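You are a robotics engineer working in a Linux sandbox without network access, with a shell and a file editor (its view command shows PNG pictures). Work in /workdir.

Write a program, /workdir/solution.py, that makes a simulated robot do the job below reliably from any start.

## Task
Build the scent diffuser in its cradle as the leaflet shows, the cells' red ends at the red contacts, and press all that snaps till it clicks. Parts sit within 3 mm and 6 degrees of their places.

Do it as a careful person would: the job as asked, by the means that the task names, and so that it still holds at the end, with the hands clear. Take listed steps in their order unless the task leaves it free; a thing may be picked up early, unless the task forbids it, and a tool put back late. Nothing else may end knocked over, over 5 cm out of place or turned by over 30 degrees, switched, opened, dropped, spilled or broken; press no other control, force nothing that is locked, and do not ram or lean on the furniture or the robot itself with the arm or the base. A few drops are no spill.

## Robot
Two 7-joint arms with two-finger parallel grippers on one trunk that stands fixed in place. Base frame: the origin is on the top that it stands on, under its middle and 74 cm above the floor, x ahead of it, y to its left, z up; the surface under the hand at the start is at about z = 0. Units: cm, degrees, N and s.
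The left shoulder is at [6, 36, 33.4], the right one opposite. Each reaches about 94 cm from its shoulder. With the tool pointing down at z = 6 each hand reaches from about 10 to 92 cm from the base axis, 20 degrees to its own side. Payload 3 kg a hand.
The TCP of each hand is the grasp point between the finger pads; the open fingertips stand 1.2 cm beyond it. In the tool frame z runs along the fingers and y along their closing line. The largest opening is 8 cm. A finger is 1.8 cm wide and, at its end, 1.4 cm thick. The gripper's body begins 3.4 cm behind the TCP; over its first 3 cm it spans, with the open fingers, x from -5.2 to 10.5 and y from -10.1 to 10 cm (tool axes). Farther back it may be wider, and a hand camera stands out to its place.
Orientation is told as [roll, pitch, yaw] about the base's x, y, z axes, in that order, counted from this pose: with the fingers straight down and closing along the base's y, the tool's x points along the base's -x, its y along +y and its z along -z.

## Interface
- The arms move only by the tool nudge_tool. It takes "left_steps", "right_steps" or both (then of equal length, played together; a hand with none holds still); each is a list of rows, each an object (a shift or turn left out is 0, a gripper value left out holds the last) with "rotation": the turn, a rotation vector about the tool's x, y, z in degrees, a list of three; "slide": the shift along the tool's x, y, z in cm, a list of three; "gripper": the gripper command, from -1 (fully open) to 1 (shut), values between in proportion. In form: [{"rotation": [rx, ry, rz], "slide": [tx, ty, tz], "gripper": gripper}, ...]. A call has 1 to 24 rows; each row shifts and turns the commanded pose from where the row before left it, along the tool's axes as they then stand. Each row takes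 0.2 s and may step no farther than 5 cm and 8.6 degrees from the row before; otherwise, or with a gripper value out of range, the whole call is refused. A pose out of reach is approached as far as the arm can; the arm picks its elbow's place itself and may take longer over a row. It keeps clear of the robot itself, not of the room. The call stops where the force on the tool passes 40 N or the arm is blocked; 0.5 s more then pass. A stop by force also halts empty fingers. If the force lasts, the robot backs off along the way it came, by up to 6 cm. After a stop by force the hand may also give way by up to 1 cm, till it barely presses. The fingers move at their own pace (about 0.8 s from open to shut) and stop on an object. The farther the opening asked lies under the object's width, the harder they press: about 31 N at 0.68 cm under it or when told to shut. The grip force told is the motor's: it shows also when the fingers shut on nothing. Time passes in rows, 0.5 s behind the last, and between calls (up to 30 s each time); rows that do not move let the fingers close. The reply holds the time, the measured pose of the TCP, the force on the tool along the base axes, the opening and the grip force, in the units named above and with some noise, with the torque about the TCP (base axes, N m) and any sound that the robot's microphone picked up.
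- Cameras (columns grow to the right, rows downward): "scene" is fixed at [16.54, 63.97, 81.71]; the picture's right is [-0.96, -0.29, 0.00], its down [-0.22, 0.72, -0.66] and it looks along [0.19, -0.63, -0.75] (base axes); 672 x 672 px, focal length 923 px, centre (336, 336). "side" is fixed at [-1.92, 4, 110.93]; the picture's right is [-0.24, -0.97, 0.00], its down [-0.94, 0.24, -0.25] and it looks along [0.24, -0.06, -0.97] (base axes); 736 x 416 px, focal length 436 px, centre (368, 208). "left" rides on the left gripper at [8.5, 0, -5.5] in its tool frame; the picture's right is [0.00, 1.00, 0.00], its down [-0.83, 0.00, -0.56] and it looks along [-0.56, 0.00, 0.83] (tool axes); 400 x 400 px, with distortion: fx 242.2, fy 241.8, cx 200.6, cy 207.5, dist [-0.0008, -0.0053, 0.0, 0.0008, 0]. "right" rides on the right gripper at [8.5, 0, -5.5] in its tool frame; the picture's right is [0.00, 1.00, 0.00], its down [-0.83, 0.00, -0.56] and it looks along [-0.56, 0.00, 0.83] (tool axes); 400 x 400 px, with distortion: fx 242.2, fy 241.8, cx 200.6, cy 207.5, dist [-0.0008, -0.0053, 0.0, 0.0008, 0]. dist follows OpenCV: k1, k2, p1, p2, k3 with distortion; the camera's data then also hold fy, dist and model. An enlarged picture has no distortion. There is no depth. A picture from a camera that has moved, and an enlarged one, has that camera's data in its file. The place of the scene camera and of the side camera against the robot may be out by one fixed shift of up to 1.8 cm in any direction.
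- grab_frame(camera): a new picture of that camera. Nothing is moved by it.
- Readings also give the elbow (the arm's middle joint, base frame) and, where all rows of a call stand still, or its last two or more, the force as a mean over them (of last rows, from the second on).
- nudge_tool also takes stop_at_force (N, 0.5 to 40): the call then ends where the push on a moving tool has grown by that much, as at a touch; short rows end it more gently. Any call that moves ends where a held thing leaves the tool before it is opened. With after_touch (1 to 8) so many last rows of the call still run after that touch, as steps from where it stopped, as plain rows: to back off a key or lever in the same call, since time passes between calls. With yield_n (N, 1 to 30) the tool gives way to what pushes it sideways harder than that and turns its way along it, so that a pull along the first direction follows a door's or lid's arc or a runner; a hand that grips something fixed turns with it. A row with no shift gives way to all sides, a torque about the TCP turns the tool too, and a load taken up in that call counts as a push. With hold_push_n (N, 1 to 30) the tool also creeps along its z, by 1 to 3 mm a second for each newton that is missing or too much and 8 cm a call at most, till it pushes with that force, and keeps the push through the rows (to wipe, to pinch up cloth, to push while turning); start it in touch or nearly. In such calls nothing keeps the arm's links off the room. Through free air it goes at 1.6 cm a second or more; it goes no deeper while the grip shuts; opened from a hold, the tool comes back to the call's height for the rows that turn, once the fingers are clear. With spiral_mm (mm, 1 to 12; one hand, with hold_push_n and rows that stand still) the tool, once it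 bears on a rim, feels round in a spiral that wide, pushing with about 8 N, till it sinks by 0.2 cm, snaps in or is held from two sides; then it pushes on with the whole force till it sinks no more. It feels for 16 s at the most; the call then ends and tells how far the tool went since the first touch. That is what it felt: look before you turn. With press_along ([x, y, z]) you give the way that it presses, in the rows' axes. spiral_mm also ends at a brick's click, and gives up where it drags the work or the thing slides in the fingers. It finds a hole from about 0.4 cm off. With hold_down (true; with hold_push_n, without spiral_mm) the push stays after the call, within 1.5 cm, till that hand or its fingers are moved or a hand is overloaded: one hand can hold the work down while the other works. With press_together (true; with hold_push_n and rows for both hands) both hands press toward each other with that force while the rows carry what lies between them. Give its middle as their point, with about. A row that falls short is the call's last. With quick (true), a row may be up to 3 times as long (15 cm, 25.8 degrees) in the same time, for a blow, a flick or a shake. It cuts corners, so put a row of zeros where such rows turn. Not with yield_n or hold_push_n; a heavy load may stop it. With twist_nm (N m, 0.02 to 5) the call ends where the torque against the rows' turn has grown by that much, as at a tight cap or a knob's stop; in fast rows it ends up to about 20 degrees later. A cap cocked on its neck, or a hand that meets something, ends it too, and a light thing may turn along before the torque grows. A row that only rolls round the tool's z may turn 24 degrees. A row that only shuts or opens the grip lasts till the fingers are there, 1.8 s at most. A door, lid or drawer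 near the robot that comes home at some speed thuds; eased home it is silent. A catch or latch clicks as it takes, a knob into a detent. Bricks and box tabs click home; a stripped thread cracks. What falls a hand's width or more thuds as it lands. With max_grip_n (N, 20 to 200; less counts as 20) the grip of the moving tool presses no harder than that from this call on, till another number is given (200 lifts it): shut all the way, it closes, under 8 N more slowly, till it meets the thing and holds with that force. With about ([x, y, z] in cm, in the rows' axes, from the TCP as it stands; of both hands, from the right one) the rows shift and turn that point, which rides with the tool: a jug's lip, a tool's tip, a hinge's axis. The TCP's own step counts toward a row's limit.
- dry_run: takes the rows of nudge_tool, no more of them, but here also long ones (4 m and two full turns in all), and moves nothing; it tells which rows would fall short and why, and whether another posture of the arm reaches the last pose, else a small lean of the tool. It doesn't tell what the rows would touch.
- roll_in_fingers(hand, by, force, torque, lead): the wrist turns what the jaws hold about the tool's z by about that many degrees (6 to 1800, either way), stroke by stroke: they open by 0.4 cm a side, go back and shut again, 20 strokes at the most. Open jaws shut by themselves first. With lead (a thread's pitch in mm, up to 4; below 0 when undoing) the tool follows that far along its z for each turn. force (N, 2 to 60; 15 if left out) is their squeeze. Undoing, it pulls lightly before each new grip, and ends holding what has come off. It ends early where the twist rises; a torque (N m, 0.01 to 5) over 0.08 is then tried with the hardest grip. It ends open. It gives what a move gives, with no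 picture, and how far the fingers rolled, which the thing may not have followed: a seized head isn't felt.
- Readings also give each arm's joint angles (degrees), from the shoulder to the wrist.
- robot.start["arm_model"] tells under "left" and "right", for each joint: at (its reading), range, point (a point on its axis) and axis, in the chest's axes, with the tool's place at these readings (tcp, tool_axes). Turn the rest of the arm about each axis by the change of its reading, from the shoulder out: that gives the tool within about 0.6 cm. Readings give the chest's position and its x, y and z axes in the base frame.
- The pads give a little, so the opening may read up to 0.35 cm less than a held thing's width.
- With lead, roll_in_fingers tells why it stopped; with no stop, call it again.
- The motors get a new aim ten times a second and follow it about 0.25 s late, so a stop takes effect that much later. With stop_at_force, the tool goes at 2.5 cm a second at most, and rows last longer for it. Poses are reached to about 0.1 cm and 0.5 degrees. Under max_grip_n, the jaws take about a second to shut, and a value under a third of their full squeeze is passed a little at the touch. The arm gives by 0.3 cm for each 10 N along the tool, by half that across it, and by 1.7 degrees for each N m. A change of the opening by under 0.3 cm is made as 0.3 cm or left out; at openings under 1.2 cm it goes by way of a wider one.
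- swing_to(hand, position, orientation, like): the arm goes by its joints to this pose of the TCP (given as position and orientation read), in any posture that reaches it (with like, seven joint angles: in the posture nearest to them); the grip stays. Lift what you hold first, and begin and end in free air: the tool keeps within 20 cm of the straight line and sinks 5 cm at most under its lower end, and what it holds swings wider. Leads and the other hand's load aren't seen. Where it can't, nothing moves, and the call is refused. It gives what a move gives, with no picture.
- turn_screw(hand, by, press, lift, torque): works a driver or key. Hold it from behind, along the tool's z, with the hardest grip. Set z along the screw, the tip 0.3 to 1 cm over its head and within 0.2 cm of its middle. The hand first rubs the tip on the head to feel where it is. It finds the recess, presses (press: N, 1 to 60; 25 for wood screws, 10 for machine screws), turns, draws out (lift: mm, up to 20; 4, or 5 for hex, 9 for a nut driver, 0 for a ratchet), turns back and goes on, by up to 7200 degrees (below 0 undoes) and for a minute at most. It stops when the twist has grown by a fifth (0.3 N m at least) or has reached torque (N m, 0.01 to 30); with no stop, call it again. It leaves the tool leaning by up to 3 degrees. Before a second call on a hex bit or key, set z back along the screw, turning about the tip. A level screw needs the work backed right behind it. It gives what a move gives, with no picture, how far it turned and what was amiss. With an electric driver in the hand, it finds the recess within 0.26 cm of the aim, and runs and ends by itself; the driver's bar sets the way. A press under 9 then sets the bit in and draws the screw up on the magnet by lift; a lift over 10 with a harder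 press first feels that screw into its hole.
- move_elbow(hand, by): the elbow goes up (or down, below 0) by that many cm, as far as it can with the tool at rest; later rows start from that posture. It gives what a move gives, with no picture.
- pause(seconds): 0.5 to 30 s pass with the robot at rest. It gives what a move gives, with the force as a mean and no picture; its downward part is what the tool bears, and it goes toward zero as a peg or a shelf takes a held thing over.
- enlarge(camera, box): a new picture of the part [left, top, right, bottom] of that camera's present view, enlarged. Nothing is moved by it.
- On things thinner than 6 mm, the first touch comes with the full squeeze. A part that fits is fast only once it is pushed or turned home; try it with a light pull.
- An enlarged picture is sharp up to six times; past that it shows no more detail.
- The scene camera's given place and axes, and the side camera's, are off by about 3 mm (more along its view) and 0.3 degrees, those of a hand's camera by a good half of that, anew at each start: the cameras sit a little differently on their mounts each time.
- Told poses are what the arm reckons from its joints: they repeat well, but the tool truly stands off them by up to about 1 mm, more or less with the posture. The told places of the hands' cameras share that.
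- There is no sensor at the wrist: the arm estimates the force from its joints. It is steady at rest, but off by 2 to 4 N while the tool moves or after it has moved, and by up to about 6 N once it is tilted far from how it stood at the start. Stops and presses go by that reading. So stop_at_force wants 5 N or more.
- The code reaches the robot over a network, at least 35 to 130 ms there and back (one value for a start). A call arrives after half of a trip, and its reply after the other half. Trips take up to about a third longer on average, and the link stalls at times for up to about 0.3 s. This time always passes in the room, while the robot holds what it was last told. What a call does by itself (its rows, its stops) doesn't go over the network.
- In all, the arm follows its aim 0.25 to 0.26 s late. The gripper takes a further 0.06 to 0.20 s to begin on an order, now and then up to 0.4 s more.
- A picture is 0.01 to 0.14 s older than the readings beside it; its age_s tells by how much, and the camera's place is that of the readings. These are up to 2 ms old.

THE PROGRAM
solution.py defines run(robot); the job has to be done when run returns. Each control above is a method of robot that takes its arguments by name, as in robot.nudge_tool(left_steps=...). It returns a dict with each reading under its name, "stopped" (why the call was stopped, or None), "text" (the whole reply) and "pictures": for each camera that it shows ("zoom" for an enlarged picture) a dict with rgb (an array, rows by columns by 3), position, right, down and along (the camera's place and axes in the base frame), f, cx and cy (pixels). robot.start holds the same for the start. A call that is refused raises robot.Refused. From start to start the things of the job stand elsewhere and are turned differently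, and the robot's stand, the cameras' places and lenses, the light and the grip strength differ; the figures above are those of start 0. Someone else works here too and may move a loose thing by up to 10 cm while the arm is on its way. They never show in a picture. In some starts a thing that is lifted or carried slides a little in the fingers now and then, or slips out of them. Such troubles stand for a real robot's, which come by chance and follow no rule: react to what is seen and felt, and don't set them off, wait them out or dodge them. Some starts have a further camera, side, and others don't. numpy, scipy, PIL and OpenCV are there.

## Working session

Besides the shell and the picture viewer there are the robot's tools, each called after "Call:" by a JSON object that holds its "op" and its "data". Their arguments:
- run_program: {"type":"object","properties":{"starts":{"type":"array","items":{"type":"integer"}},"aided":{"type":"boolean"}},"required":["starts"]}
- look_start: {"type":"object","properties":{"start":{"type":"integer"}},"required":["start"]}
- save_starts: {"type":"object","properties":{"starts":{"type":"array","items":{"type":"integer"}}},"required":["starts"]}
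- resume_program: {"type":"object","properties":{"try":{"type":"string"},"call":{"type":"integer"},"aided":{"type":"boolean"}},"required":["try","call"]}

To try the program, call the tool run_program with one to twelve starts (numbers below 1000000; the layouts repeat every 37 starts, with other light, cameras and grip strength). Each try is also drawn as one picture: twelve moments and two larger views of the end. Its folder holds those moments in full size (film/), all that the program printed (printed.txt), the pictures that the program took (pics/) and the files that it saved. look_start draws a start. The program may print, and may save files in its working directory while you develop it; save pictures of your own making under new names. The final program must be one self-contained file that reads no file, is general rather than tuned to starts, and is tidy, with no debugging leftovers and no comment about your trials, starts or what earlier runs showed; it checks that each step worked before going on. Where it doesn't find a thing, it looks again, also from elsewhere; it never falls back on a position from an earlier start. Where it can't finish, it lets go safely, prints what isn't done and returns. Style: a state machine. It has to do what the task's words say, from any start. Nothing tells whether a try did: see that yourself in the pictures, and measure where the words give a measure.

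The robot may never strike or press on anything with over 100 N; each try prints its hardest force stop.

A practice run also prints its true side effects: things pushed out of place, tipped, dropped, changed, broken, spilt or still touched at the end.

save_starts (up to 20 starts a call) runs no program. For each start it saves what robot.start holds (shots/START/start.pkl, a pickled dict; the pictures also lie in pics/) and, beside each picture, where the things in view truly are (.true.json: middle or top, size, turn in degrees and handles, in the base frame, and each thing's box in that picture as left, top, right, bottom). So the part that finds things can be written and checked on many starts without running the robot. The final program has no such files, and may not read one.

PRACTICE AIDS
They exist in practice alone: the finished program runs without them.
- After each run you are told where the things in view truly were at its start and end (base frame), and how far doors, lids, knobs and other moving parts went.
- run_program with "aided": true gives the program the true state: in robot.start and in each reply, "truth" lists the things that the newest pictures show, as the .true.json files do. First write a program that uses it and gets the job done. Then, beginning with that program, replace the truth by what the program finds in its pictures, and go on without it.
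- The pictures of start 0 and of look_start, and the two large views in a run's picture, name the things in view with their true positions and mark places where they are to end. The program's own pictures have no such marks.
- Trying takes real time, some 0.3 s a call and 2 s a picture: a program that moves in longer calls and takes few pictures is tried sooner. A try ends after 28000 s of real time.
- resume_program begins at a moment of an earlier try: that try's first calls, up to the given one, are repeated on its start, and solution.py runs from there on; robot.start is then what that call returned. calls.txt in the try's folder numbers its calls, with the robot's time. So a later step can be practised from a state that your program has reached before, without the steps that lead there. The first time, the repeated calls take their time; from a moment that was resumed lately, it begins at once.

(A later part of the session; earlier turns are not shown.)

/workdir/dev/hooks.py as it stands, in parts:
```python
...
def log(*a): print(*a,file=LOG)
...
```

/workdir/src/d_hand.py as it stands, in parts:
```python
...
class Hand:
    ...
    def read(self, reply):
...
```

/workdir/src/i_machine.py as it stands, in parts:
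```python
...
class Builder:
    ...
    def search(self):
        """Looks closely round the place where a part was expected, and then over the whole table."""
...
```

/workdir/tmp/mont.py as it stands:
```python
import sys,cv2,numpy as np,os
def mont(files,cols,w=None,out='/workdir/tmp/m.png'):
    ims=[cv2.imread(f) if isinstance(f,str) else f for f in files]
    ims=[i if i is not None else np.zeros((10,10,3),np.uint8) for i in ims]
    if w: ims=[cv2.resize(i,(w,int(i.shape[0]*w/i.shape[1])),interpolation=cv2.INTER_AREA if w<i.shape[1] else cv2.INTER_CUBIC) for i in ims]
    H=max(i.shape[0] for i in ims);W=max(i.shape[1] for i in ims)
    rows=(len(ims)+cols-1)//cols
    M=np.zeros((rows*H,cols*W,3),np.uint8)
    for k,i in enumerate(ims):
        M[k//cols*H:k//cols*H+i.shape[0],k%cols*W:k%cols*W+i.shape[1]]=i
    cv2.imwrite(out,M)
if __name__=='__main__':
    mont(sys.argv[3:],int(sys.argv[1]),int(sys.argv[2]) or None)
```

```bash
cd /workdir && ./build.sh && python - <<'EOF'
import re,glob,collections
n=0; starts=0; C=collections.defaultdict(list); withdrop=0; seen=set()
for f in sorted(glob.glob('runs/0[34]*/log.txt')):
    if '045_' in f: continue
    L=open(f).read().split('\n')
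    if not any(l.startswith('END todo') for l in L) or not any('== step 0' in l for l in L) or len(L)<60: continue
    starts+=1; step=''; d=0
    for i,l in enumerate(L):
        if l.startswith('=='): step=' '.join(l.split()[3:-6])
        if 'left the tool' in l or ('!!' in l and 'gone from' in l):
            s=[x for x in L[max(0,i-2):i+5] if '~ slid' in x]
            if s:
                m=re.search(r'\[([^\]]*)\] y\S+ t(\d+) w\S+ tcp\[([^\]]*)\]',s[-1]); key=(f.split('_start')[1].split('/')[0],step,m[2],round(float(m[3].split()[2])))
                if key not in seen: seen.add(key); C[step].append(f"t{m[2]}@{float(m[3].split()[2]):.0f}"); d=1
    withdrop+=d
print(starts,withdrop)
for k,v in C.items(): print(k,v)
EOF
sed -n '/def button_shape/,/^def cup_shape/p' src/b_shapes.py; sed -n '/^class Shape/,/^class Group/p' src/a_geometry.py
```

```text
2367 solution.py
87 22
filter pad ['t0@8', 't0@8', 't180@11', 't0@7', 't0@11', 't0@7']
cover ['t0@12', 't0@5', 't0@13', 't1@22']
clear sleeve ['t90@5', 't90@13', 't180@12', 't90@13', 't0@17', 't180@12', 't0@13']
turret cup ['t0@9']
chassis ['t0@12', 't0@12', 't0@6', 't1@11', 't0@11', 't0@8', 't7@6']
speed knob ['t0@7']
fan ['t0@7', 't24@7']
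cell ['t2@4', 't3@7']
tube bundle ['t90@13', 't90@10', 't90@14']
circuit board ['t0@6']
fan retainer ['t0@6']
battery hatch ['t0@7', 't0@8']
red key cap ['t86@8', 't86@6']
def button_shape(radius, height):
    return Shape(0.08).post(radius, (0, height), chamfer=0.125)


def filter_shape():
    return Shape(0.12).lathe([(0, 0), (1.85, 0), (1.97, 0.12), (1.97, 0.78), (1.85, 0.9), (0, 0.9)], rims=(2, 3, 4))


def squashed_filter_shape(opening, bulge):
    """The soft pad between fingers that are this far open along its y; along x it swells by the factor."""
    shape, stretch, half = filter_shape(), (bulge, (opening + 0.16) / 3.94, 1), opening / 2
    shape.points, shape.tangents = shape.points * stretch, unit(shape.tangents * stretch)
    shape.cones, shape.flanks = [(0, 0, half, 0, half, 0.9), (0, 0, half, 0.9, 0, 0.9)], []
    return shape


def cup_shape():
class Shape:
    def __init__(self, pitch=0.2):
        self.pitch = pitch
        self.points, self.tangents = np.zeros((0, 3)), np.zeros((0, 3))
        self.boxes, self.cones, self.flanks = [], [], []

    def _count(self, length, least):
        return max(least, int(length / self.pitch + 0.437))

    def _add(self, points, tangents):
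        self.points = np.vstack([self.points, points])
        self.tangents = np.vstack([self.tangents, np.broadcast_to(tangents, points.shape)])
        return self

    def line(self, a, b, margin=0.06):
        a, b = np.array(a, float), np.array(b, float)
        length = np.linalg.norm(b - a)
        share = min(margin / length, 0.3)
        return self._add(a + np.outer(np.linspace(share, 1 - share, self._count(length, 2)), b - a), unit(b - a))

    def loop(self, corners, z, margin=0.06):
        for a, b in zip(corners, corners[1:] + corners[:1]):
            self.line((*a, z), (*b, z), margin)
        return self

    def rectangle(self, x, y, z, margin=0.06):
        return self.loop([(x[0], y[0]), (x[1], y[0]), (x[1], y[1]), (x[0], y[1])], z, margin)

    def arc(self, radius, z, at=(0, 0), start=0.0, end=360.0):
        count = self._count(np.radians(end - start) * radius, max(2, int((end - start) / 30)))
        angles = start + (np.arange(count) + 0.5) * (end - start) / count
        c, s = polar(1.0, angles)
        return self._add(np.c_[at[0] + radius * c, at[1] + radius * s, np.full(count, z)], np.c_[-s, c, 0 * c])

    def block(self, x, y, z):
        """A box that only hides."""
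        self.boxes.append(np.sort([x, y, z], axis=1).T)
        return self

    def box(self, x, y, z, margin=0.06, foot=True, posts=True):
        self.rectangle(x, y, z[1], margin)
        if foot:
            self.rectangle(x, y, z[0], margin)
        if posts:
            for corner in itertools.product(x, y):
                self.line((*corner, z[0]), (*corner, z[1]))
        return self.block(x, y, z)

    def lathe(self, profile, at=(0, 0), rims=None):
        """A turned body; the profile of (radius, z) runs up its outside."""
        for i, (radius, z) in enumerate(profile):
            if radius > 0 and (rims is None or i in rims):
                self.arc(radius, z, at)
        for (r0, z0), (r1, z1) in zip(profile, profile[1:]):
            self.cones.append((*at, r0, z0, r1, z1))
            if z1 - z0 > 0.25:
                self.flanks.append((*at, r0, z0, r1, z1))
        return self

    def post(self, radius, z, at=(0, 0), chamfer=0.0, foot=True):
        top = [(radius, z[1] - chamfer), (radius - chamfer, z[1])] if chamfer else [(radius, z[1])]
        return self.lathe([(0, z[0]), (radius, z[0]), *top, (0, z[1])], at, (1, 2, 3) if foot else (2, 3))

    @cached_property
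    def skin(self):
        """Points all over the surface, about half a cm apart."""
        points = [self.points]
        for low, high in self.boxes:
            x, y = (np.linspace(a, b, 2 + int((b - a) / 0.7)) for a, b in zip(low[:2], high[:2]))
            points.append(list(itertools.product(x, y, high[2:])))
        for x, y, r0, z0, r1, z1 in self.cones:
            for share in np.linspace(0, 1, 2 + int(np.hypot(r1 - r0, z1 - z0) / 0.6)):
                radius = r0 + share * (r1 - r0)
                c, s = polar(radius, np.linspace(0, 360, 4 + int(14 * radius), endpoint=False))
                points.append(np.c_[x + c, y + s, np.full(len(c), z0 + share * (z1 - z0))])
        points = np.vstack(points)
        return points[np.unique(np.round(points / 0.3), axis=0, return_index=True)[1]]

    def edges(self, eye):
        """Edge points and their directions, with the outlines of round bodies as seen from the eye."""
        points, tangents = [self.points], [self.tangents]
        for x, y, r0, z0, r1, z1 in self.flanks:
            away = max(np.hypot(eye[0] - x, eye[1] - y), 1e-6)
            cosine = (r0 + (r1 - r0) * (eye[2] - z0) / (z1 - z0)) / away
            if abs(cosine) < 1:
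                shares = np.linspace(0.15, 0.85, self._count(z1 - z0, 2))
                for side in (-1, 1):
                    c, s = polar(1.0, heading(eye[:2] - (x, y)) + side * np.degrees(np.arccos(cosine)))
                    a, b = np.array([x + r0 * c, y + r0 * s, z0]), np.array([x + r1 * c, y + r1 * s, z1])
                    points.append(a + np.outer(shares, b - a))
                    tangents.append(np.tile(unit(b - a), (len(shares), 1)))
        return np.vstack(points), np.vstack(tangents)

    def hides(self, points, eye, swell=-0.012):
        """Which of the points lie behind one of the solids."""
        rays = eye - points
        reach = np.linalg.norm(rays, axis=1)[:, None]
        rays = rays / reach
        rays[np.abs(rays) < 1e-9] = 1e-9
        hidden = np.zeros(len(points), bool)
        if self.boxes:
            boxes = np.array(self.boxes) + np.array([-swell, swell])[:, None]
            t = (boxes[None] - points[:, None, None]) / rays[:, None, None]
            enter, leave = t.min(2).max(2), t.max(2).min(2)
            hidden |= ((leave > np.maximum(enter, 0)) & (enter < reach)).any(1)
        if self.cones:
            x, y, r0, z0, r1, z1 = np.array(self.cones, float).T
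            px, py, pz = points[:, :1] - x, points[:, 1:2] - y, points[:, 2:] - z0
            dx, dy, dz = rays[:, :1], rays[:, 1:2], rays[:, 2:]
            level = np.abs(z1 - z0) < 1e-6
            t = -pz / dz
            radius = np.hypot(px + t * dx, py + t * dy)
            inside = (radius > np.minimum(r0, r1) - swell - 0.013) & (radius < np.maximum(r0, r1) + swell)
            hidden |= (level & inside & (t > 0.04) & (t < reach)).any(1)
            rise = np.where(level, 1.0, z1 - z0)
            slope = (r1 - r0) / rise
            here = r0 + swell * np.sign(rise) + slope * pz
            a = dx ** 2 + dy ** 2 - (slope * dz) ** 2 + 1e-12
            b = px * dx + py * dy - here * slope * dz
            square = b ** 2 - a * (px ** 2 + py ** 2 - here ** 2)
            for sign in (-1, 1):
                t = (-b + sign * np.sqrt(np.maximum(square, 0))) / a
                share = (pz + t * dz) / rise
                hidden |= (~level & (square > 0) & (t > 0.06) & (t < reach) & (share > 0) & (share < 1)).any(1)
        return hidden


class Group:
```

```bash
cd /workdir && ls runs/049_start1019/ | grep -i "cap.*jpg" | head -8; python tmp/mont.py 3 400 runs/049_start1019/f070*.jpg runs/049_start1019/f071*.jpg runs/049_start1019/f072*.jpg runs/049_start1019/f081*.jpg runs/049_start1019/f079*.jpg runs/049_start1019/f068*.jpg
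```

```text
f068_cap_approach_at.jpg
f069_cap_carry_held.jpg
f070_cap_approach_at.jpg
f071_cap_approach_at.jpg
f072_cap_carry_held.jpg
f073_cap_set_down_held.jpg
f074_cap_approach_at.jpg
f075_cap_carry_held.jpg
```

View /workdir/tmp/m.png

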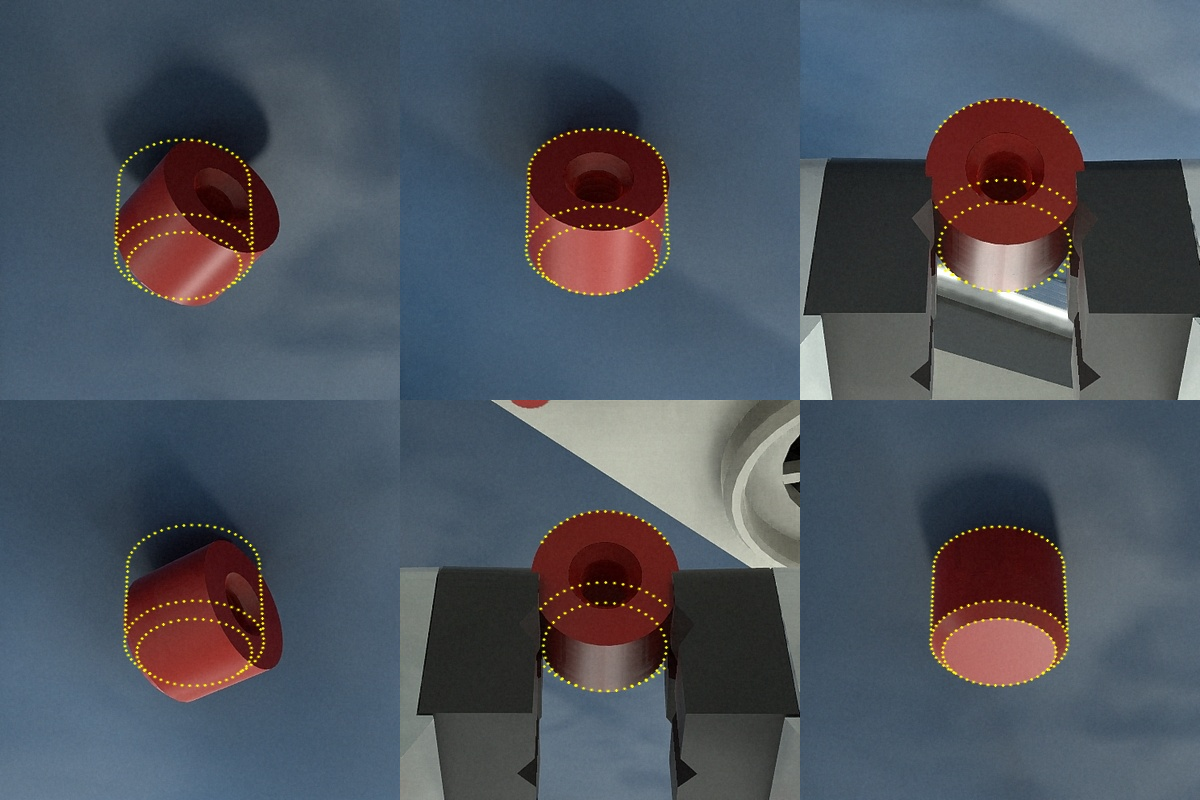

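```bash
cd /workdir && ls && wc -l src/*.py && cat build.sh && head -60 src/a_geometry.py
```

```text
__pycache__
build.sh
dev
old
pics
runs
shots
solution.py
src
start0
tmp
   245 src/a_geometry.py
   160 src/b_shapes.py
   171 src/c_fitting.py
   230 src/d_hand.py
   153 src/e_kit.py
   264 src/f_finding.py
   166 src/g_bench.py
   252 src/h_planning.py
   586 src/i_machine.py
  2227 total
#!/bin/bash
# build.sh final | build.sh [state.pkl [patch.py]]
cd /workdir
if [ "$1" = final ]; then cat src/*.py > solution.py; else
(cat src/*.py; echo "RESUME='${1:+/workdir/$1}'"; cat dev/hooks.py $2) > solution.py; fi
python -m py_compile solution.py && wc -l solution.py
import itertools
from collections import Counter
from contextlib import suppress
from copy import copy
from dataclasses import dataclass, field
from functools import cache, cached_property, reduce

import cv2
import numpy as np
from scipy import ndimage
from scipy.spatial import ConvexHull
from scipy.spatial.transform import Rotation

# ----------------------------------------------------------------------------
# Poses: 4 x 4 matrices, lengths in cm, angles in degrees
# ----------------------------------------------------------------------------

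UP = np.array([0.0, 0.0, 1.0])
POINTING_DOWN = np.diag([-1.0, 1.0, -1.0])


def frame(place=(0, 0, 0), axes=np.eye(3)):
    pose = np.eye(4)
    pose[:3, :3], pose[:3, 3] = axes, place
    return pose


def turn(vector):
    return Rotation.from_rotvec(np.array(vector, float), degrees=True).as_matrix()


def turn_of(axes):
    return Rotation.from_matrix(axes).as_rotvec(degrees=True)


def flat(x=0.0, y=0.0, z=0.0, yaw=0.0):
    return frame((x, y, z), turn((0, 0, yaw)))


def inverse(pose):
    return frame(-pose[:3, :3].T @ pose[:3, 3], pose[:3, :3].T)


def carry(pose, points):
    return np.asarray(points, float) @ pose[:3, :3].T + pose[:3, 3]


def raised(pose, height):
    return flat(z=height) @ pose


def shifted(pose, step):
    """The pose moved by step[:3] and turned in place by step[3:], both in base axes."""
    step = np.r_[step, np.zeros(6 - len(step))]
    return frame(pose[:3, 3] + step[:3], turn(step[3:]) @ pose[:3, :3])


def step_between(start, end):
    return np.r_[end[:3, 3] - start[:3, 3], turn_of(end[:3, :3] @ start[:3, :3].T)]
```

```bash
cd /workdir && awk 'length>120 {print FILENAME": "FNR": "length}' src/*.py; echo ---; grep -n "print(\|open(\|pickle\|truth\|TODO\|debug" src/*.py; echo ---; python -m pyflakes --version; cat src/h_planning.py
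```

```text
src/b_shapes.py: 25: 126
src/b_shapes.py: 28: 128
src/b_shapes.py: 37: 129
src/b_shapes.py: 53: 122
src/b_shapes.py: 88: 123
src/d_hand.py: 224: 124
src/e_kit.py: 73: 147
src/e_kit.py: 129: 121
src/f_finding.py: 64: 135
src/f_finding.py: 167: 135
src/f_finding.py: 205: 125
src/g_bench.py: 11: 127
src/g_bench.py: 31: 121
src/g_bench.py: 114: 123
src/h_planning.py: 88: 134
src/h_planning.py: 115: 130
src/h_planning.py: 125: 140
src/h_planning.py: 135: 121
src/h_planning.py: 145: 133
src/h_planning.py: 187: 135
src/h_planning.py: 203: 124
src/h_planning.py: 213: 122
src/h_planning.py: 214: 139
src/h_planning.py: 227: 131
src/h_planning.py: 241: 125
src/i_machine.py: 216: 124
src/i_machine.py: 247: 129
src/i_machine.py: 274: 129
src/i_machine.py: 293: 125
src/i_machine.py: 330: 124
src/i_machine.py: 341: 135
src/i_machine.py: 403: 125
src/i_machine.py: 500: 133
---
src/i_machine.py:574:            print("Pressed hard, but not heard to click: " + ", ".join(self.silent))
src/i_machine.py:575:        print("Not done: " + ", ".join(step.kind.name for step in self.todo) if self.todo else "The diffuser is built.")
src/i_machine.py:585:            print(f"{builder.step.kind.name}, {state.__name__}: {mishap}")
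---

# ----------------------------------------------------------------------------
# Choosing grips, places and ways
# ----------------------------------------------------------------------------

FINGER_PLAY = 0.7       # how much wider than a part the fingers open round it
STAGING_COST = 5.0      # of putting a part down on the way and taking it anew
LEANING_COST = 1.5      # of seating a part with the tool not upright
BLIND_COST = 2.5        # of a pickup from whose approach another thing hides the part
FAIR_COST = 12.0        # of a pickup that can be counted on
CARRYING_HEIGHT = 4.2   # of whatever is lowest on the hand
WAISTS = [(0, 99), (38, 99), (38, 62), (38, 54), (38, 46), (36, 38)]   # distances from the shoulder on a way
FRONTS = (-99, 26, 34)                                                 # and how far ahead of the trunk it keeps


@dataclass
class Nudge:
    """How far the tool may stand off a grip, since the closing fingers draw the part into it."""
    aside: float = 0
    skew: float = 0
    play: float = FINGER_PLAY
    lift: float = 0

    def cost(self):
        return abs(self.aside) / 2 + abs(self.skew) / 15 + 3 * (FINGER_PLAY - self.play) + 10 * self.lift

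    def opening(self, width):
        cosine, sine = polar(1.0, abs(self.skew))
        return (width + 1.5 * FINGER_WIDTH * sine) / cosine + 2 * abs(self.aside) + self.play

    def applied(self, tools):
        turned = flat(yaw=self.skew) @ tools
        turned[..., 3] = tools[..., 3]
        return raised(turned @ flat(y=self.aside), self.lift)


PLAIN = [Nudge()]
NARROW = PLAIN + [Nudge(play=0.4)]
NUDGES = NARROW + [Nudge(aside, skew) for aside in range(-3, 4) for skew in range(-24, 25, 8) if aside or skew]
SHALLOW = [Nudge(nudge.aside, nudge.skew, nudge.play, 0.3) for nudge in NUDGES]


@dataclass
class Pickup:
    cost: float
    hand: Hand
    thing: Thing
    twin: np.ndarray
    grip: Grip
    nudge: Nudge

    def origin(self):
        return self.thing.pose @ self.twin

    def tool(self):
        return self.nudge.applied(self.origin() @ self.grip.pose)

    def opening(self):
        return self.nudge.opening(self.grip.width)


@dataclass
class Destination:
    cost: float = np.inf
    pose: np.ndarray = None   # on the table, or for a seat the twin of it
    seat: bool = False


def effort(hand, tools, lift=5.0):
    """The cost of working at these tool poses and above them."""
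    strain = np.maximum(hand.strain(tools), hand.strain(raised(tools, lift)))
    level, down = np.abs(tools[..., 2, 1]) < 0.45, -tools[..., 2, 2]
    cost = strain ** 2 / 2 + 4 * strain ** 16 + 4 * (1 - down) + hand.reluctance(tools)
    return np.where((strain < 1) & level & (down > 0.55), cost, np.inf)


def tightness(near, tool, opening, least=0.1):
    """The cost of having little room at this tool pose."""
    boxes = hand_boxes(min(opening, WIDE_OPEN))
    corners = lowest_corners(boxes, tool)
    if corners[FINGERS].min() < -0.05 or corners[PALM].min() < 0.7:
        return np.inf
    gap = near.gap(boxes, tool) - least
    return np.inf if gap < 0 else 0.1 * max(0, 2 - gap) ** 2 + 5 * max(0, 1 - gap / 0.4) ** 2


def cheapest(options, default=None):
    return min((option for option in options if option and np.isfinite(option.cost)), key=lambda option: option.cost, default=default)


class Planner:
    """Plans one step of the leaflet for the bench; for a thing that is taken early, only its move to a free place."""

    def __init__(self, bench, hands, step, early=None):
        self.bench, self.step, self.kind, self.early = bench, step, step.kind, early
        self.all_holds = list(itertools.product(hands, self.kind.grips))
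        self.twins = self.kind.twins
        if self.kind is SLEEVE and not bench.sleeve_trials:
            self.twins = np.vstack([self.twins, END_OVER_END @ self.twins])
        self.seatings = {}
        self.perched = next((thing for thing in bench.all_of(self.kind) if thing.perched), None)

    def pickups(self, thing, usable, nudges=PLAIN, doubt=ROOM_DOUBT):
        """For each of the usable hands and grips the best way to take the thing."""
        near, own = self.bench.surroundings([thing.pose[:3, 3]], thing, doubt), thing.points()
        nudges = nudges[:len(NARROW)] if thing.perched or props_under(thing, self.bench.fixtures) else nudges
        top = np.r_[thing.pose[:2, 3], own[:, 2].max()]
        for hand, grip in usable:
            fitting = [nudge for nudge in nudges if nudge.opening(grip.width) < WIDE_OPEN]
            tools = np.array([nudge.applied(thing.pose @ self.twins @ grip.pose) for nudge in fitting])
            costs, best = effort(hand, tools) + [[nudge.cost()] for nudge in fitting], None
            for n, k in zip(*np.unravel_index(np.argsort(costs, axis=None), costs.shape)):
                if costs[n, k] >= (best.cost if best else np.inf):
                    break
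                cost = costs[n, k] + tightness(near, tools[n, k], fitting[n].opening(grip.width), -0.25 if thing.perched else 0.1)
                if np.isfinite(cost) and fitting[n].aside:
                    cost += tightness(near, tools[n, k], grip.width) / 2
                if np.isfinite(cost) and gap_between(hand_boxes(grip.width)[PALM], tools[n, k], own) > 0.3:
                    cost += BLIND_COST * near.hide(top, (raised(tools[n, k], 3) @ CAMERA_MOUNT)[:3, 3])
                    best = cheapest([best, Pickup(cost, hand, thing, self.twins[k], grip, fitting[n])])
            if best:
                yield best

    def can_take(self, thing):
        return any(pickup.cost < FAIR_COST for nudges in (PLAIN, NUDGES, SHALLOW) for pickup in self.pickups(thing, self.all_holds, nudges))

    def seating(self, hand, grip):
        """The best twin of the seat for a part that is held so."""
        if (hand, grip) not in self.seatings:
            seat = raised(self.bench.seat(self.step), self.step.let_go)
            tools, near = seat @ self.kind.twins @ grip.pose, self.bench.surroundings([seat[:3, 3]], self.perched)
            costs, best = effort(hand, tools, self.step.depth + 4) + (0 if grip.final else np.inf), np.inf
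            costs += (angle_between(grip.pose[:3, 2], -UP) > 1) * LEANING_COST
            for k in np.argsort(costs):
                costs[k] += tightness(near, tools[k], grip.width + FINGER_PLAY, -0.25) / 2 if costs[k] < best else np.inf
                best = min(best, costs[k])
            self.seatings[hand, grip] = Destination(best, self.kind.twins[costs.argmin()], True)
        return self.seatings[hand, grip]

    def onward(self, pose):
        """The hands and grips that get a part on from lying like this, each with what it costs after the pickup."""
        if pose[2, 2] > 0.9:
            costs = {(hand, grip): self.seating(hand, grip).cost for hand, grip in self.all_holds}
            return {way: cost for way, cost in costs.items() if cost < min(costs.values()) + 3}
        return {(hand, grip): STAGING_COST + 2 for hand, grip in self.all_holds if -0.9 < grip.pose[2, 2] < -0.55 and not grip.final}

    def free_poses(self, rest):
        """Poses on the table with room round the part, and that room."""
        room = self.bench.room
        free = np.pad(room.bare[1:-1, 1:-1], 1)
        for thing in self.bench.placed() + self.bench.fixtures + self.bench.loose:
            free[room.grid.cells_under(thing.points())] = False
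        space = ndimage.distance_transform_edt(free) * room.grid.cell
        rows, columns = np.nonzero(space[::7, ::7] > 3)
        places = np.array([flat(*place) for place in room.grid.places(7 * rows, 7 * columns)])
        poses = (places[:, None] @ np.array([flat(yaw=yaw) @ rest for yaw in range(0, 360, 20)])).reshape(-1, 4, 4)
        foot = self.kind.shape.skin[::len(self.kind.shape.skin) // 40 + 1]
        margin = room.grid.values_at(space, foot @ poses[:, :3, :3].transpose(0, 2, 1) + poses[:, None, :3, 3]).min(1)
        return poses[margin > 2], margin[margin > 2]

    @cached_property
    def spots(self):
        """Free poses on the table, with a first guess of the cost of going on from each."""
        found = []
        for rest in self.kind.rests:
            poses, margin = self.free_poses(rest)
            guess = np.full(len(poses), np.inf)
            twins = self.kind.twins[::1 if self.kind.period else 3] if rest[2, 2] > 0.9 else [np.eye(4)]
            for ((hand, grip), cost), twin in itertools.product(self.onward(rest).items(), twins):
                guess = np.minimum(guess, effort(hand, poses @ (twin @ grip.pose)) + cost)
            found.append((poses, guess + 3 / margin))
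        return [np.concatenate(column) for column in zip(*found)]

    def staging(self, hand, grip, origin):
        """The best place to put the part down so that it can be taken anew."""
        poses, guess = self.spots
        costs = guess + effort(hand, poses @ grip.pose) + 0.015 * np.linalg.norm(poses[:, :3, 3] - origin, axis=1)
        best = Destination()
        for _ in range(200):
            k = costs.argmin()
            if STAGING_COST + costs[k] >= best.cost:
                break
            near = self.bench.surroundings([poses[k, :3, 3]])
            cost = STAGING_COST + costs[k] + tightness(near, poses[k] @ grip.pose, grip.width + 2, least=0.4)
            if cost < best.cost:
                onward = self.onward(poses[k])
                again = [pickup.cost + onward[pickup.hand, pickup.grip] for pickup in self.pickups(Thing(self.kind, poses[k]), onward)]
                cost += max(0, min(again, default=np.inf) - guess[k])
                best = cheapest([best, Destination(cost, poses[k])], best)
            unlike = np.abs(poses - poses[k]).max((1, 2))
            costs += np.where(unlike < 0.7, np.inf, 0.1 * np.isinf(cost) * (unlike < 6))
        return best

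    def destination(self, hand, grip, origin, ceiling=np.inf):
        seating = Destination() if self.early else self.seating(hand, grip)
        if min(seating.cost, ceiling) < STAGING_COST + 1:
            return seating
        return cheapest([seating, self.staging(hand, grip, origin)], seating)

    def best_of(self, options, at_work):
        """The pickup that costs least with all that has to follow it."""
        best, least = None, np.inf
        for pickup in sorted(options, key=lambda pickup: pickup.cost + min(self.seating(pickup.hand, pickup.grip).cost, 6)):
            cost = pickup.cost + 0.3 * (pickup.hand is not at_work)
            if cost < least:
                cost += self.destination(pickup.hand, pickup.grip, pickup.thing.pose[:3, 3], least - cost).cost
            if cost < least:
                best, least = pickup, cost
        return best

    def best_pickup(self, at_work):
        """Bolder nudges are tried as long as no pickup is good enough; the last resort may brush the room."""
        things, options = [self.early or self.perched] if self.early or self.perched else self.bench.all_of(self.kind), []
        for nudges, doubt, good_enough in [(PLAIN, ROOM_DOUBT, 4), (NUDGES, ROOM_DOUBT, 12), (SHALLOW, ROOM_DOUBT, 20), (NUDGES, -0.9, 0)]:
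            options += [pickup for thing in things for pickup in self.pickups(thing, self.all_holds, nudges, doubt)]
            best = self.best_of(options, at_work)
            if best and best.cost < good_enough:
                break
        return best


def ways(bench, hand, goal, boxes, floor):
    """Clear ways to the goal, the lowest first. Each is a list of legs: up, in, round the shoulder, out and down."""
    a, b = hand.round_shoulder(hand.pose), hand.round_shoulder(goal)
    near = bench.surroundings([(max(FRONTS), goal[1, 3], 0)] + [pose[:3, 3] for pose in [hand.pose, *hand.arc(a, b)]])
    short = apart(hand.pose, goal)[0] < 3
    floor = min(a[2], b[2]) if short else floor - min(lowest_corners(boxes, pose).min() - pose[2, 3] for pose in (hand.pose, goal))
    options = {}
    for front, waist in itertools.product(FRONTS, WAISTS):
        hubs = [hand.round_shoulder(flat(x=max(0, front - pose[0, 3])) @ pose) for pose in (hand.pose, goal)]
        detour = 0
        for hub, pose in zip(hubs, (hand.pose, goal)):
            hub[0] = np.clip(hub[0], *waist)
            detour += apart(hand.pose_at(*hub), pose)[0]
        for height in max(floor, min(a[2], b[2])) + np.arange(0, 40, 2.5):
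            tops = np.array([a, *hubs, b])
            tops[:, 2] = np.maximum(tops[:, 2], height)
            options[round(height + 0.15 * detour, 3)] = [a, *tops, b]
    margin = min(1.5, *(near.gap(boxes, pose) for pose in (hand.pose, goal))) - 0.1
    for cost in sorted(options):
        legs = [hand.arc(start, end) for start, end in itertools.pairwise(options[cost]) if np.abs(end - start).max() > 0.01]
        poses = [hand.pose] + sum(legs, [])
        if hand.strain(np.array(poses[1:] or poses)).max() > max(1.02, hand.strain(hand.pose)):
            continue
        if all(near.gap(boxes, pose) > margin for pose in poses_between(poses)):
            yield legs


def poses_between(corners):
    for start, end in itertools.pairwise(corners):
        count = int(np.ceil((apart(start, end) / (2.0, 10.0)).max()))
        yield from (shifted(start, step_between(start, end) * (k + 1) / count) for k in range(count))
python3.13: No module named pyflakes
```

```bash
cd /workdir && cat src/i_machine.py | head -300
```

```text
# ----------------------------------------------------------------------------
# The job as a state machine
# ----------------------------------------------------------------------------

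PARKING = (38, 65, 44)   # distance and outward bearing from the shoulder, height
ALOFT = (35, -10, 70)    # the same for an idle arm, while the other works within ELBOW_ROOM of its shoulder
ELBOW_ROOM = 32.0
SURVEYS = [              # rounds of views: distance from the shoulder, height, lean and outward bearings
    (38, 48, 16, (-50, -15, 20, 55)),
    (46, 38, 4, (-65, -35, -5, 25, 55)),
]
PATIENCE = 60            # for one step; a plan uses up 1 of it and a mishap 4
GOOD_FIT = 0.33          # the share of a shape's edges that has to show
LOWEST_WRIST = 14.0      # below this the forearm comes near the table
FREE_AIR = 32.0          # above all that stands on the table
WRIGGLES = [np.array([x, y, z, *tilt, 0]) for x, y in itertools.product((-2.5, 0, 2.5), repeat=2) for z in (0.4, 2.5)
            for tilt in [(0, 0), (6, 0), (-6, 0), (0, 6), (0, -6)]]
LONG_PARTS = (CHASSIS, COVER)


class Mishap(Exception):
    """Something did not go as expected."""


class NoWay(Mishap):
    """The arm can't work at this tool pose; nothing has changed on the table."""

    def __init__(self, pose, reason="no way to the place"):
        super().__init__(reason)
        self.pose = pose


def expect(fact, otherwise):
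    if not fact:
        raise Mishap(otherwise)


class Builder:
    """Each state is a method that does its part, checks it and returns the next state."""

    def __init__(self, robot):
        self.hands = [Hand(robot, side) for side in ("left", "right")]
        self.hand = None          # the hand at work
        self.bench = Bench()
        self.todo = list(LEAFLET)
        self.silent = []          # parts that sit in their seats, but were not heard to click
        self.step = LEAFLET[0]    # the next of the leaflet, or the trial of the sleeve
        self.patience = PATIENCE
        self.presses = 0
        self.pickup = None
        self.held = None          # the pose of the part in the tool frame
        self.destination = None
        self.seat = None          # where the last look showed the seat
        self.lost = None          # the part as it last left the fingers
        self.early = None         # a part that is moved before its turn
        self.astray = None        # a part that a close look did not find at its place

    def planner(self):
        return Planner(self.bench, self.hands, self.step, self.early)

    def forget_shunned(self):
        for hand in self.hands:
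            hand.shunned.clear()

    # Moving about

    @staticmethod
    def parking(hand, place=PARKING):
        distance, bearing, height = place
        return hand.pose_at(distance, bearing * hand.outward, height)

    def idle_hand(self):
        return next(hand for hand in self.hands if hand is not self.hand)

    def put_to_work(self, hand):
        if self.hand not in (None, hand):
            self.park()
        self.hand = hand

    def park(self):
        """Takes the hand at work out of the way, with its arm in an easy posture."""
        hand, place = self.hand, self.parking(self.hand)
        while not self.take_a_way([place]) and hand.pose[2, 3] < FREE_AIR:
            self.work_up_to(hand.pose[2, 3] + 5)
        hand.unwind(place)
        self.idle_hand().unwind(self.parking(self.idle_hand()))

    def boxes(self):
        boxes = hand_boxes(self.hand.opening)
        if self.held is None:
            return boxes
        load = carry(self.held, self.step.kind.shape.skin)
        return np.array([*boxes, (load.min(0), load.max(0))])

    def swing(self):
        """How far the held part may swing down, if it is held by its end."""
        middle = carry(self.hand.pose @ self.held, self.step.kind.shape.skin).mean(0)
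        return 4 * max(0, np.linalg.norm((middle - self.hand.pose[:3, 3])[:2]) - 2)

    def clear_above(self, pose, margin):
        """The lowest pose, from this one up, that has the margin round the hand; else the one with most room."""
        near, poses = self.bench.surroundings([pose[:3, 3]]), [raised(pose, height) for height in range(12)]
        return max(poses, key=lambda pose: min(near.gap(self.boxes(), pose), margin))

    def take_a_way(self, goals, then=()):
        """Goes to the first of the goals that has a clear way, and from which the arm could go on through then."""
        hand, idle, floor = self.hand, self.idle_hand(), 8.5 if self.held is None else CARRYING_HEIGHT + self.swing()
        if any(idle.round_shoulder(pose)[0] < ELBOW_ROOM for pose in then):
            idle.unwind(self.parking(idle, ALOFT))
        hand.move_elbow(30)
        for goal in goals:
            for legs in itertools.islice(ways(self.bench, hand, goal, self.boxes(), floor), 0, 30, 5):
                if hand.can_follow([hand.pose, *sum(legs, []), *then]):
                    for leg in legs:
                        expect(hand.follow(leg, 4.0 if self.held is None else 3.0), "the hand was stopped on its way")
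                    if (apart(hand.pose, goal) < (1.0, 4.0)).all():
                        return True
                    break
        return False

    def travel(self, goals, work):
        """Goes to one of the goals, to work from there at the pose; a barred way may be open from the parking place."""
        for last_try in (False, True):
            parked = apart(self.hand.pose, self.parking(self.hand))[0] < 3
            if self.take_a_way(goals, work):
                return
            if apart(self.hand.pose, self.parking(self.hand))[0] > 3:
                self.park()
            if parked or last_try:
                raise NoWay(work[-1])

    def work_up_to(self, height):
        """Gains height by short steps toward free air, each clear and one that a cramped arm can make."""
        hand, boxes = self.hand, self.boxes()
        for attempt in range(16):
            if hand.pose[2, 3] > height - 0.5:
                return
            start, near = hand.pose, self.bench.surroundings([hand.pose[:3, 3]])
            free = hand.pose_at(48, hand.round_shoulder(start)[1], 45)[:3, 3]
            margin = min(0.5, near.gap(boxes, start)) - 0.05
            steps = sorted((shifted(start, step) for step in WRIGGLES),
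                           key=lambda pose: np.linalg.norm(pose[:3, 3] - free) + 10 * hand.strain(pose))
            clear = (pose for pose in steps if near.gap(boxes, pose) > margin and hand.can_follow([pose]))
            hand.follow([next(clear, start)], 1.0, stop_at_force=10)
            if apart(hand.pose, start)[0] < 0.5:
                hand.move_elbow(8 * (-1) ** attempt)
        raise Mishap("the arm is stuck")

    def lift(self, by, pace=1.5):
        height = self.hand.pose[2, 3] + by
        self.hand.reach(raised(self.hand.pose, by), pace, within=0.3)
        self.work_up_to(height)

    def let_go(self, opening):
        self.hand.open_to(opening)
        if self.held is not None:
            self.lost, self.held = Thing(self.step.kind, self.hand.pose @ self.held), None
        self.lift(4.0)
        self.hand.open_to(WIDE_OPEN)

    def way_in(self, height):
        """The pose this high over the grip: straight above it, or back along the fingers where that eases the arm."""
        tool, boxes = self.pickup.tool(), hand_boxes(self.pickup.opening())
        near, slant = self.bench.surroundings([tool[:3, 3]], self.pickup.thing), tool[:3, 2] / tool[2, 2]
        eases = self.hand.strain(raised(tool, 5)) > max(0.7, self.hand.strain(shifted(tool, 5 * slant)) + 0.04)
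        margin = min(0.5, near.gap(boxes, tool)) - 0.05
        clear = eases and all(near.gap(boxes, shifted(tool, back * slant)) > margin for back in range(1, 7))
        return shifted(tool, height * (slant if clear else UP))

    def tool_over_seat(self, height):
        return raised(self.seat @ inverse(self.held), height)

    def above_seat(self):
        """How far the held part still has to go."""
        return (self.hand.pose @ self.held)[2, 3] - self.seat[2, 3]

    # Looking

    def held_shapes(self):
        """The shapes that the held part may have."""
        if self.step.kind is FILTER:
            return [squashed_filter_shape(self.hand.opening, bulge) for bulge in (1.0, 1.04, 1.08, 1.12, 1.16)]
        return [self.step.kind.shape]

    def blockers(self, tool):
        """What hides things from the camera of the hand at work, at this tool pose."""
        load = [] if self.held is None else [(self.held_shapes()[-1], tool @ self.held)]
        return [(hand_shape(self.hand.opening), tool), *load]

    def holding(self):
        if self.held is None or self.hand.dropped:
            return False
        return self.hand.opening > (self.step.kind.squashed or self.pickup.grip.width) - 0.6

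    def look_at_held(self):
        """Finds the part in the fingers, also where it has slid; tells whether it shows."""
        expect(self.holding(), "the part is gone from the fingers")
        hand, shapes, pose = self.hand, self.held_shapes(), self.hand.pose @ self.held
        pictures = hand.photograph(carry(pose, shapes[-1].skin), 1.0)
        spin = 1.5 if self.step.kind.period else 0.01
        firm = spread((0.1, 0.06, 0.04), (0.5, 0.7, spin), hand.pose[:3, :3])
        loose = spread((0.4, 0.06, 0.4), (0.7, 8, spin), hand.pose[:3, :3])
        fit = best_fit((best_fit(fit_shape(shape, raised(pose, -sag), cov, pictures, [hand.body()]) for shape in shapes)
                        for sag, cov in [(0, firm), (0, loose), (0.8, loose), (1.6, loose)]), lead=0.05)
        if fit.support > GOOD_FIT:
            self.held = inverse(hand.pose) @ fit.pose
        return fit.support > GOOD_FIT

    def holds_well(self):
        return self.look_at_held() and (apart(self.held @ self.pickup.grip.pose, np.eye(4)) < (0.6, 10)).all()

    def look_at(self, thing):
        """Finds a loose thing exactly."""
        hand, bench = self.hand, self.bench
        blockers = self.blockers(hand.pose) + [other.body() for other in bench.placed() + bench.loose if other is not thing]
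        props = props_under(thing, bench.fixtures)
        pictures = hand.photograph(np.vstack([other.points() for other in [thing, *props]]), 1.2)
        fitter = fit_propped if props else fit_resting
        fit = best_fit((fitter(thing.kind, thing.pose, doubt, pictures, blockers) for doubt in (0.25, 0.7)), lead=0.05)
        for prop in props:
            prop.pose = fit_resting(prop.kind, prop.pose, 0.2, pictures, [*blockers, (thing.kind.shape, fit.pose)]).pose
        if fit.support < GOOD_FIT:
            self.astray = thing
            hand.shunned.append(raised(self.pickup.tool(), 1))
            raise Mishap(f"the {thing.kind.name} is not where it was")
        thing.pose = min(fit.pose @ thing.kind.twins, key=lambda pose: angle_between(pose[:3, 0], thing.pose[:3, 0]))

    def look_at_work(self, doubt):
        """Finds the work round the seat, and from it the seat."""
        hand, bench, assembly = self.hand, self.bench, self.bench.assembly()
        size = np.abs(self.step.kind.shape.skin).max() + 3.5
        points = assembly.skin[np.linalg.norm(assembly.skin - self.step.seat, axis=1) < size]
        pictures = hand.photograph(carry(bench.work, points), 0.2 + 2 * doubt, 3 if size > 10 else 2)
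        cov = spread((doubt, doubt, 0.06), (0.12, 0.12, 3 * doubt))
        fit = fit_shape(assembly, bench.work, cov, pictures, self.blockers(hand.pose))
        if fit.support < GOOD_FIT:
            raise NoWay(self.tool_over_seat(0), "the work doesn't show")
        bench.work = flat(*fit.pose[:2, 3], CRADLE_FLOOR, heading(fit.pose[:3, 0]))
        self.seat = frame(carry(fit.pose, self.step.seat), bench.work[:3, :3]) @ self.destination.pose

    def look_at_seat(self):
        """The pose of the part that was let go over its seat."""
        hand, kind = self.hand, self.step.kind
        pictures = hand.photograph(carry(self.seat, kind.shape.skin), 0.9)
        blockers = [hand.body(), (self.bench.assembly(), self.bench.work)]
        fit = best_fit((fit_shape(kind.shape, *guess, pictures, blockers) for guess in seat_guesses(self.seat, kind)), lead=0.08)
        expect(fit.support > GOOD_FIT, "the part is not on its seat")
        return fit.pose

    def look_round(self, place):
        """Pictures of the place from the three sides that are easiest to reach."""
        views = [(hand, yaw, frame(place + 9 * UP, tool_axes(yaw, lean)))
                 for hand in self.hands for yaw in range(0, 360, 60) for lean in (0, 22)]
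        views.sort(key=lambda view: effort(view[0], view[2]) + (view[0] is not self.pickup.hand))
        pictures = {}
        for hand, yaw, view in views[:10]:
            if yaw not in pictures and len(pictures) < 3:
                self.put_to_work(hand)
                view = self.clear_above(view, 1.5)
                with suppress(NoWay):
                    self.travel([view], [view])
                    pictures[yaw] = hand.quarters()
        return sum(pictures.values(), [])

    def looks_beside(self, over):
        """A long part hides its seat: poses to the side of it, those first that show the work well and lie near."""
        def cost(tool):
            view = Picture(self.hand.lens, tool @ self.hand.mount, None)
            points = visible_edges(self.bench.assembly(), self.bench.work, view.eye, self.blockers(tool))[0]
            shown = view.shows(view.project(points)[0], 10).sum()
            return 100 / (1 + shown) + apart(tool, over)[0] / 15 + self.hand.strain(tool)

        return sorted((self.clear_above(over @ flat(0, side * by, -1), 1.0) for side in SIDES for by in (7.5, 10, 13)), key=cost)

    # The states: finding and fetching a part

    def prepare(self):
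        for hand in self.hands:
            calibrated = hand.calibrate()
            hand.rise(38 - hand.pose[2, 3], 4.0)
            place = hand.round_shoulder(hand.pose)
            place[[0, 2]] = PARKING[0], PARKING[2]
            hand.follow([hand.pose_at(*place)])
            if not calibrated:
                hand.calibrate()
        self.hands[1].swing_high(self.parking(self.hands[1]))
        return self.survey

    def search(self):
        """Looks closely round the place where a part was expected, and then over the whole table."""
        bench, astray, self.astray = self.bench, self.astray, None
        finder = Finder(self.look_round(astray.pose[:3, 3] + 7 * UP), Grid(flat(*(astray.pose[:2, 3] - 15)), (30, 30), 0.25))
        others = [thing for thing in bench.placed() + bench.fixtures + bench.loose if thing is not astray]
        near = [thing for thing in finder.find([astray.kind], others) if thing.rating > SURE_RATING]
        bench.missed += [] if near else [astray]
        return self.survey(near)

    def survey(self, seen=()):
        """Looks over the whole table for all that was not just seen, again from elsewhere where a part doesn't show."""
```

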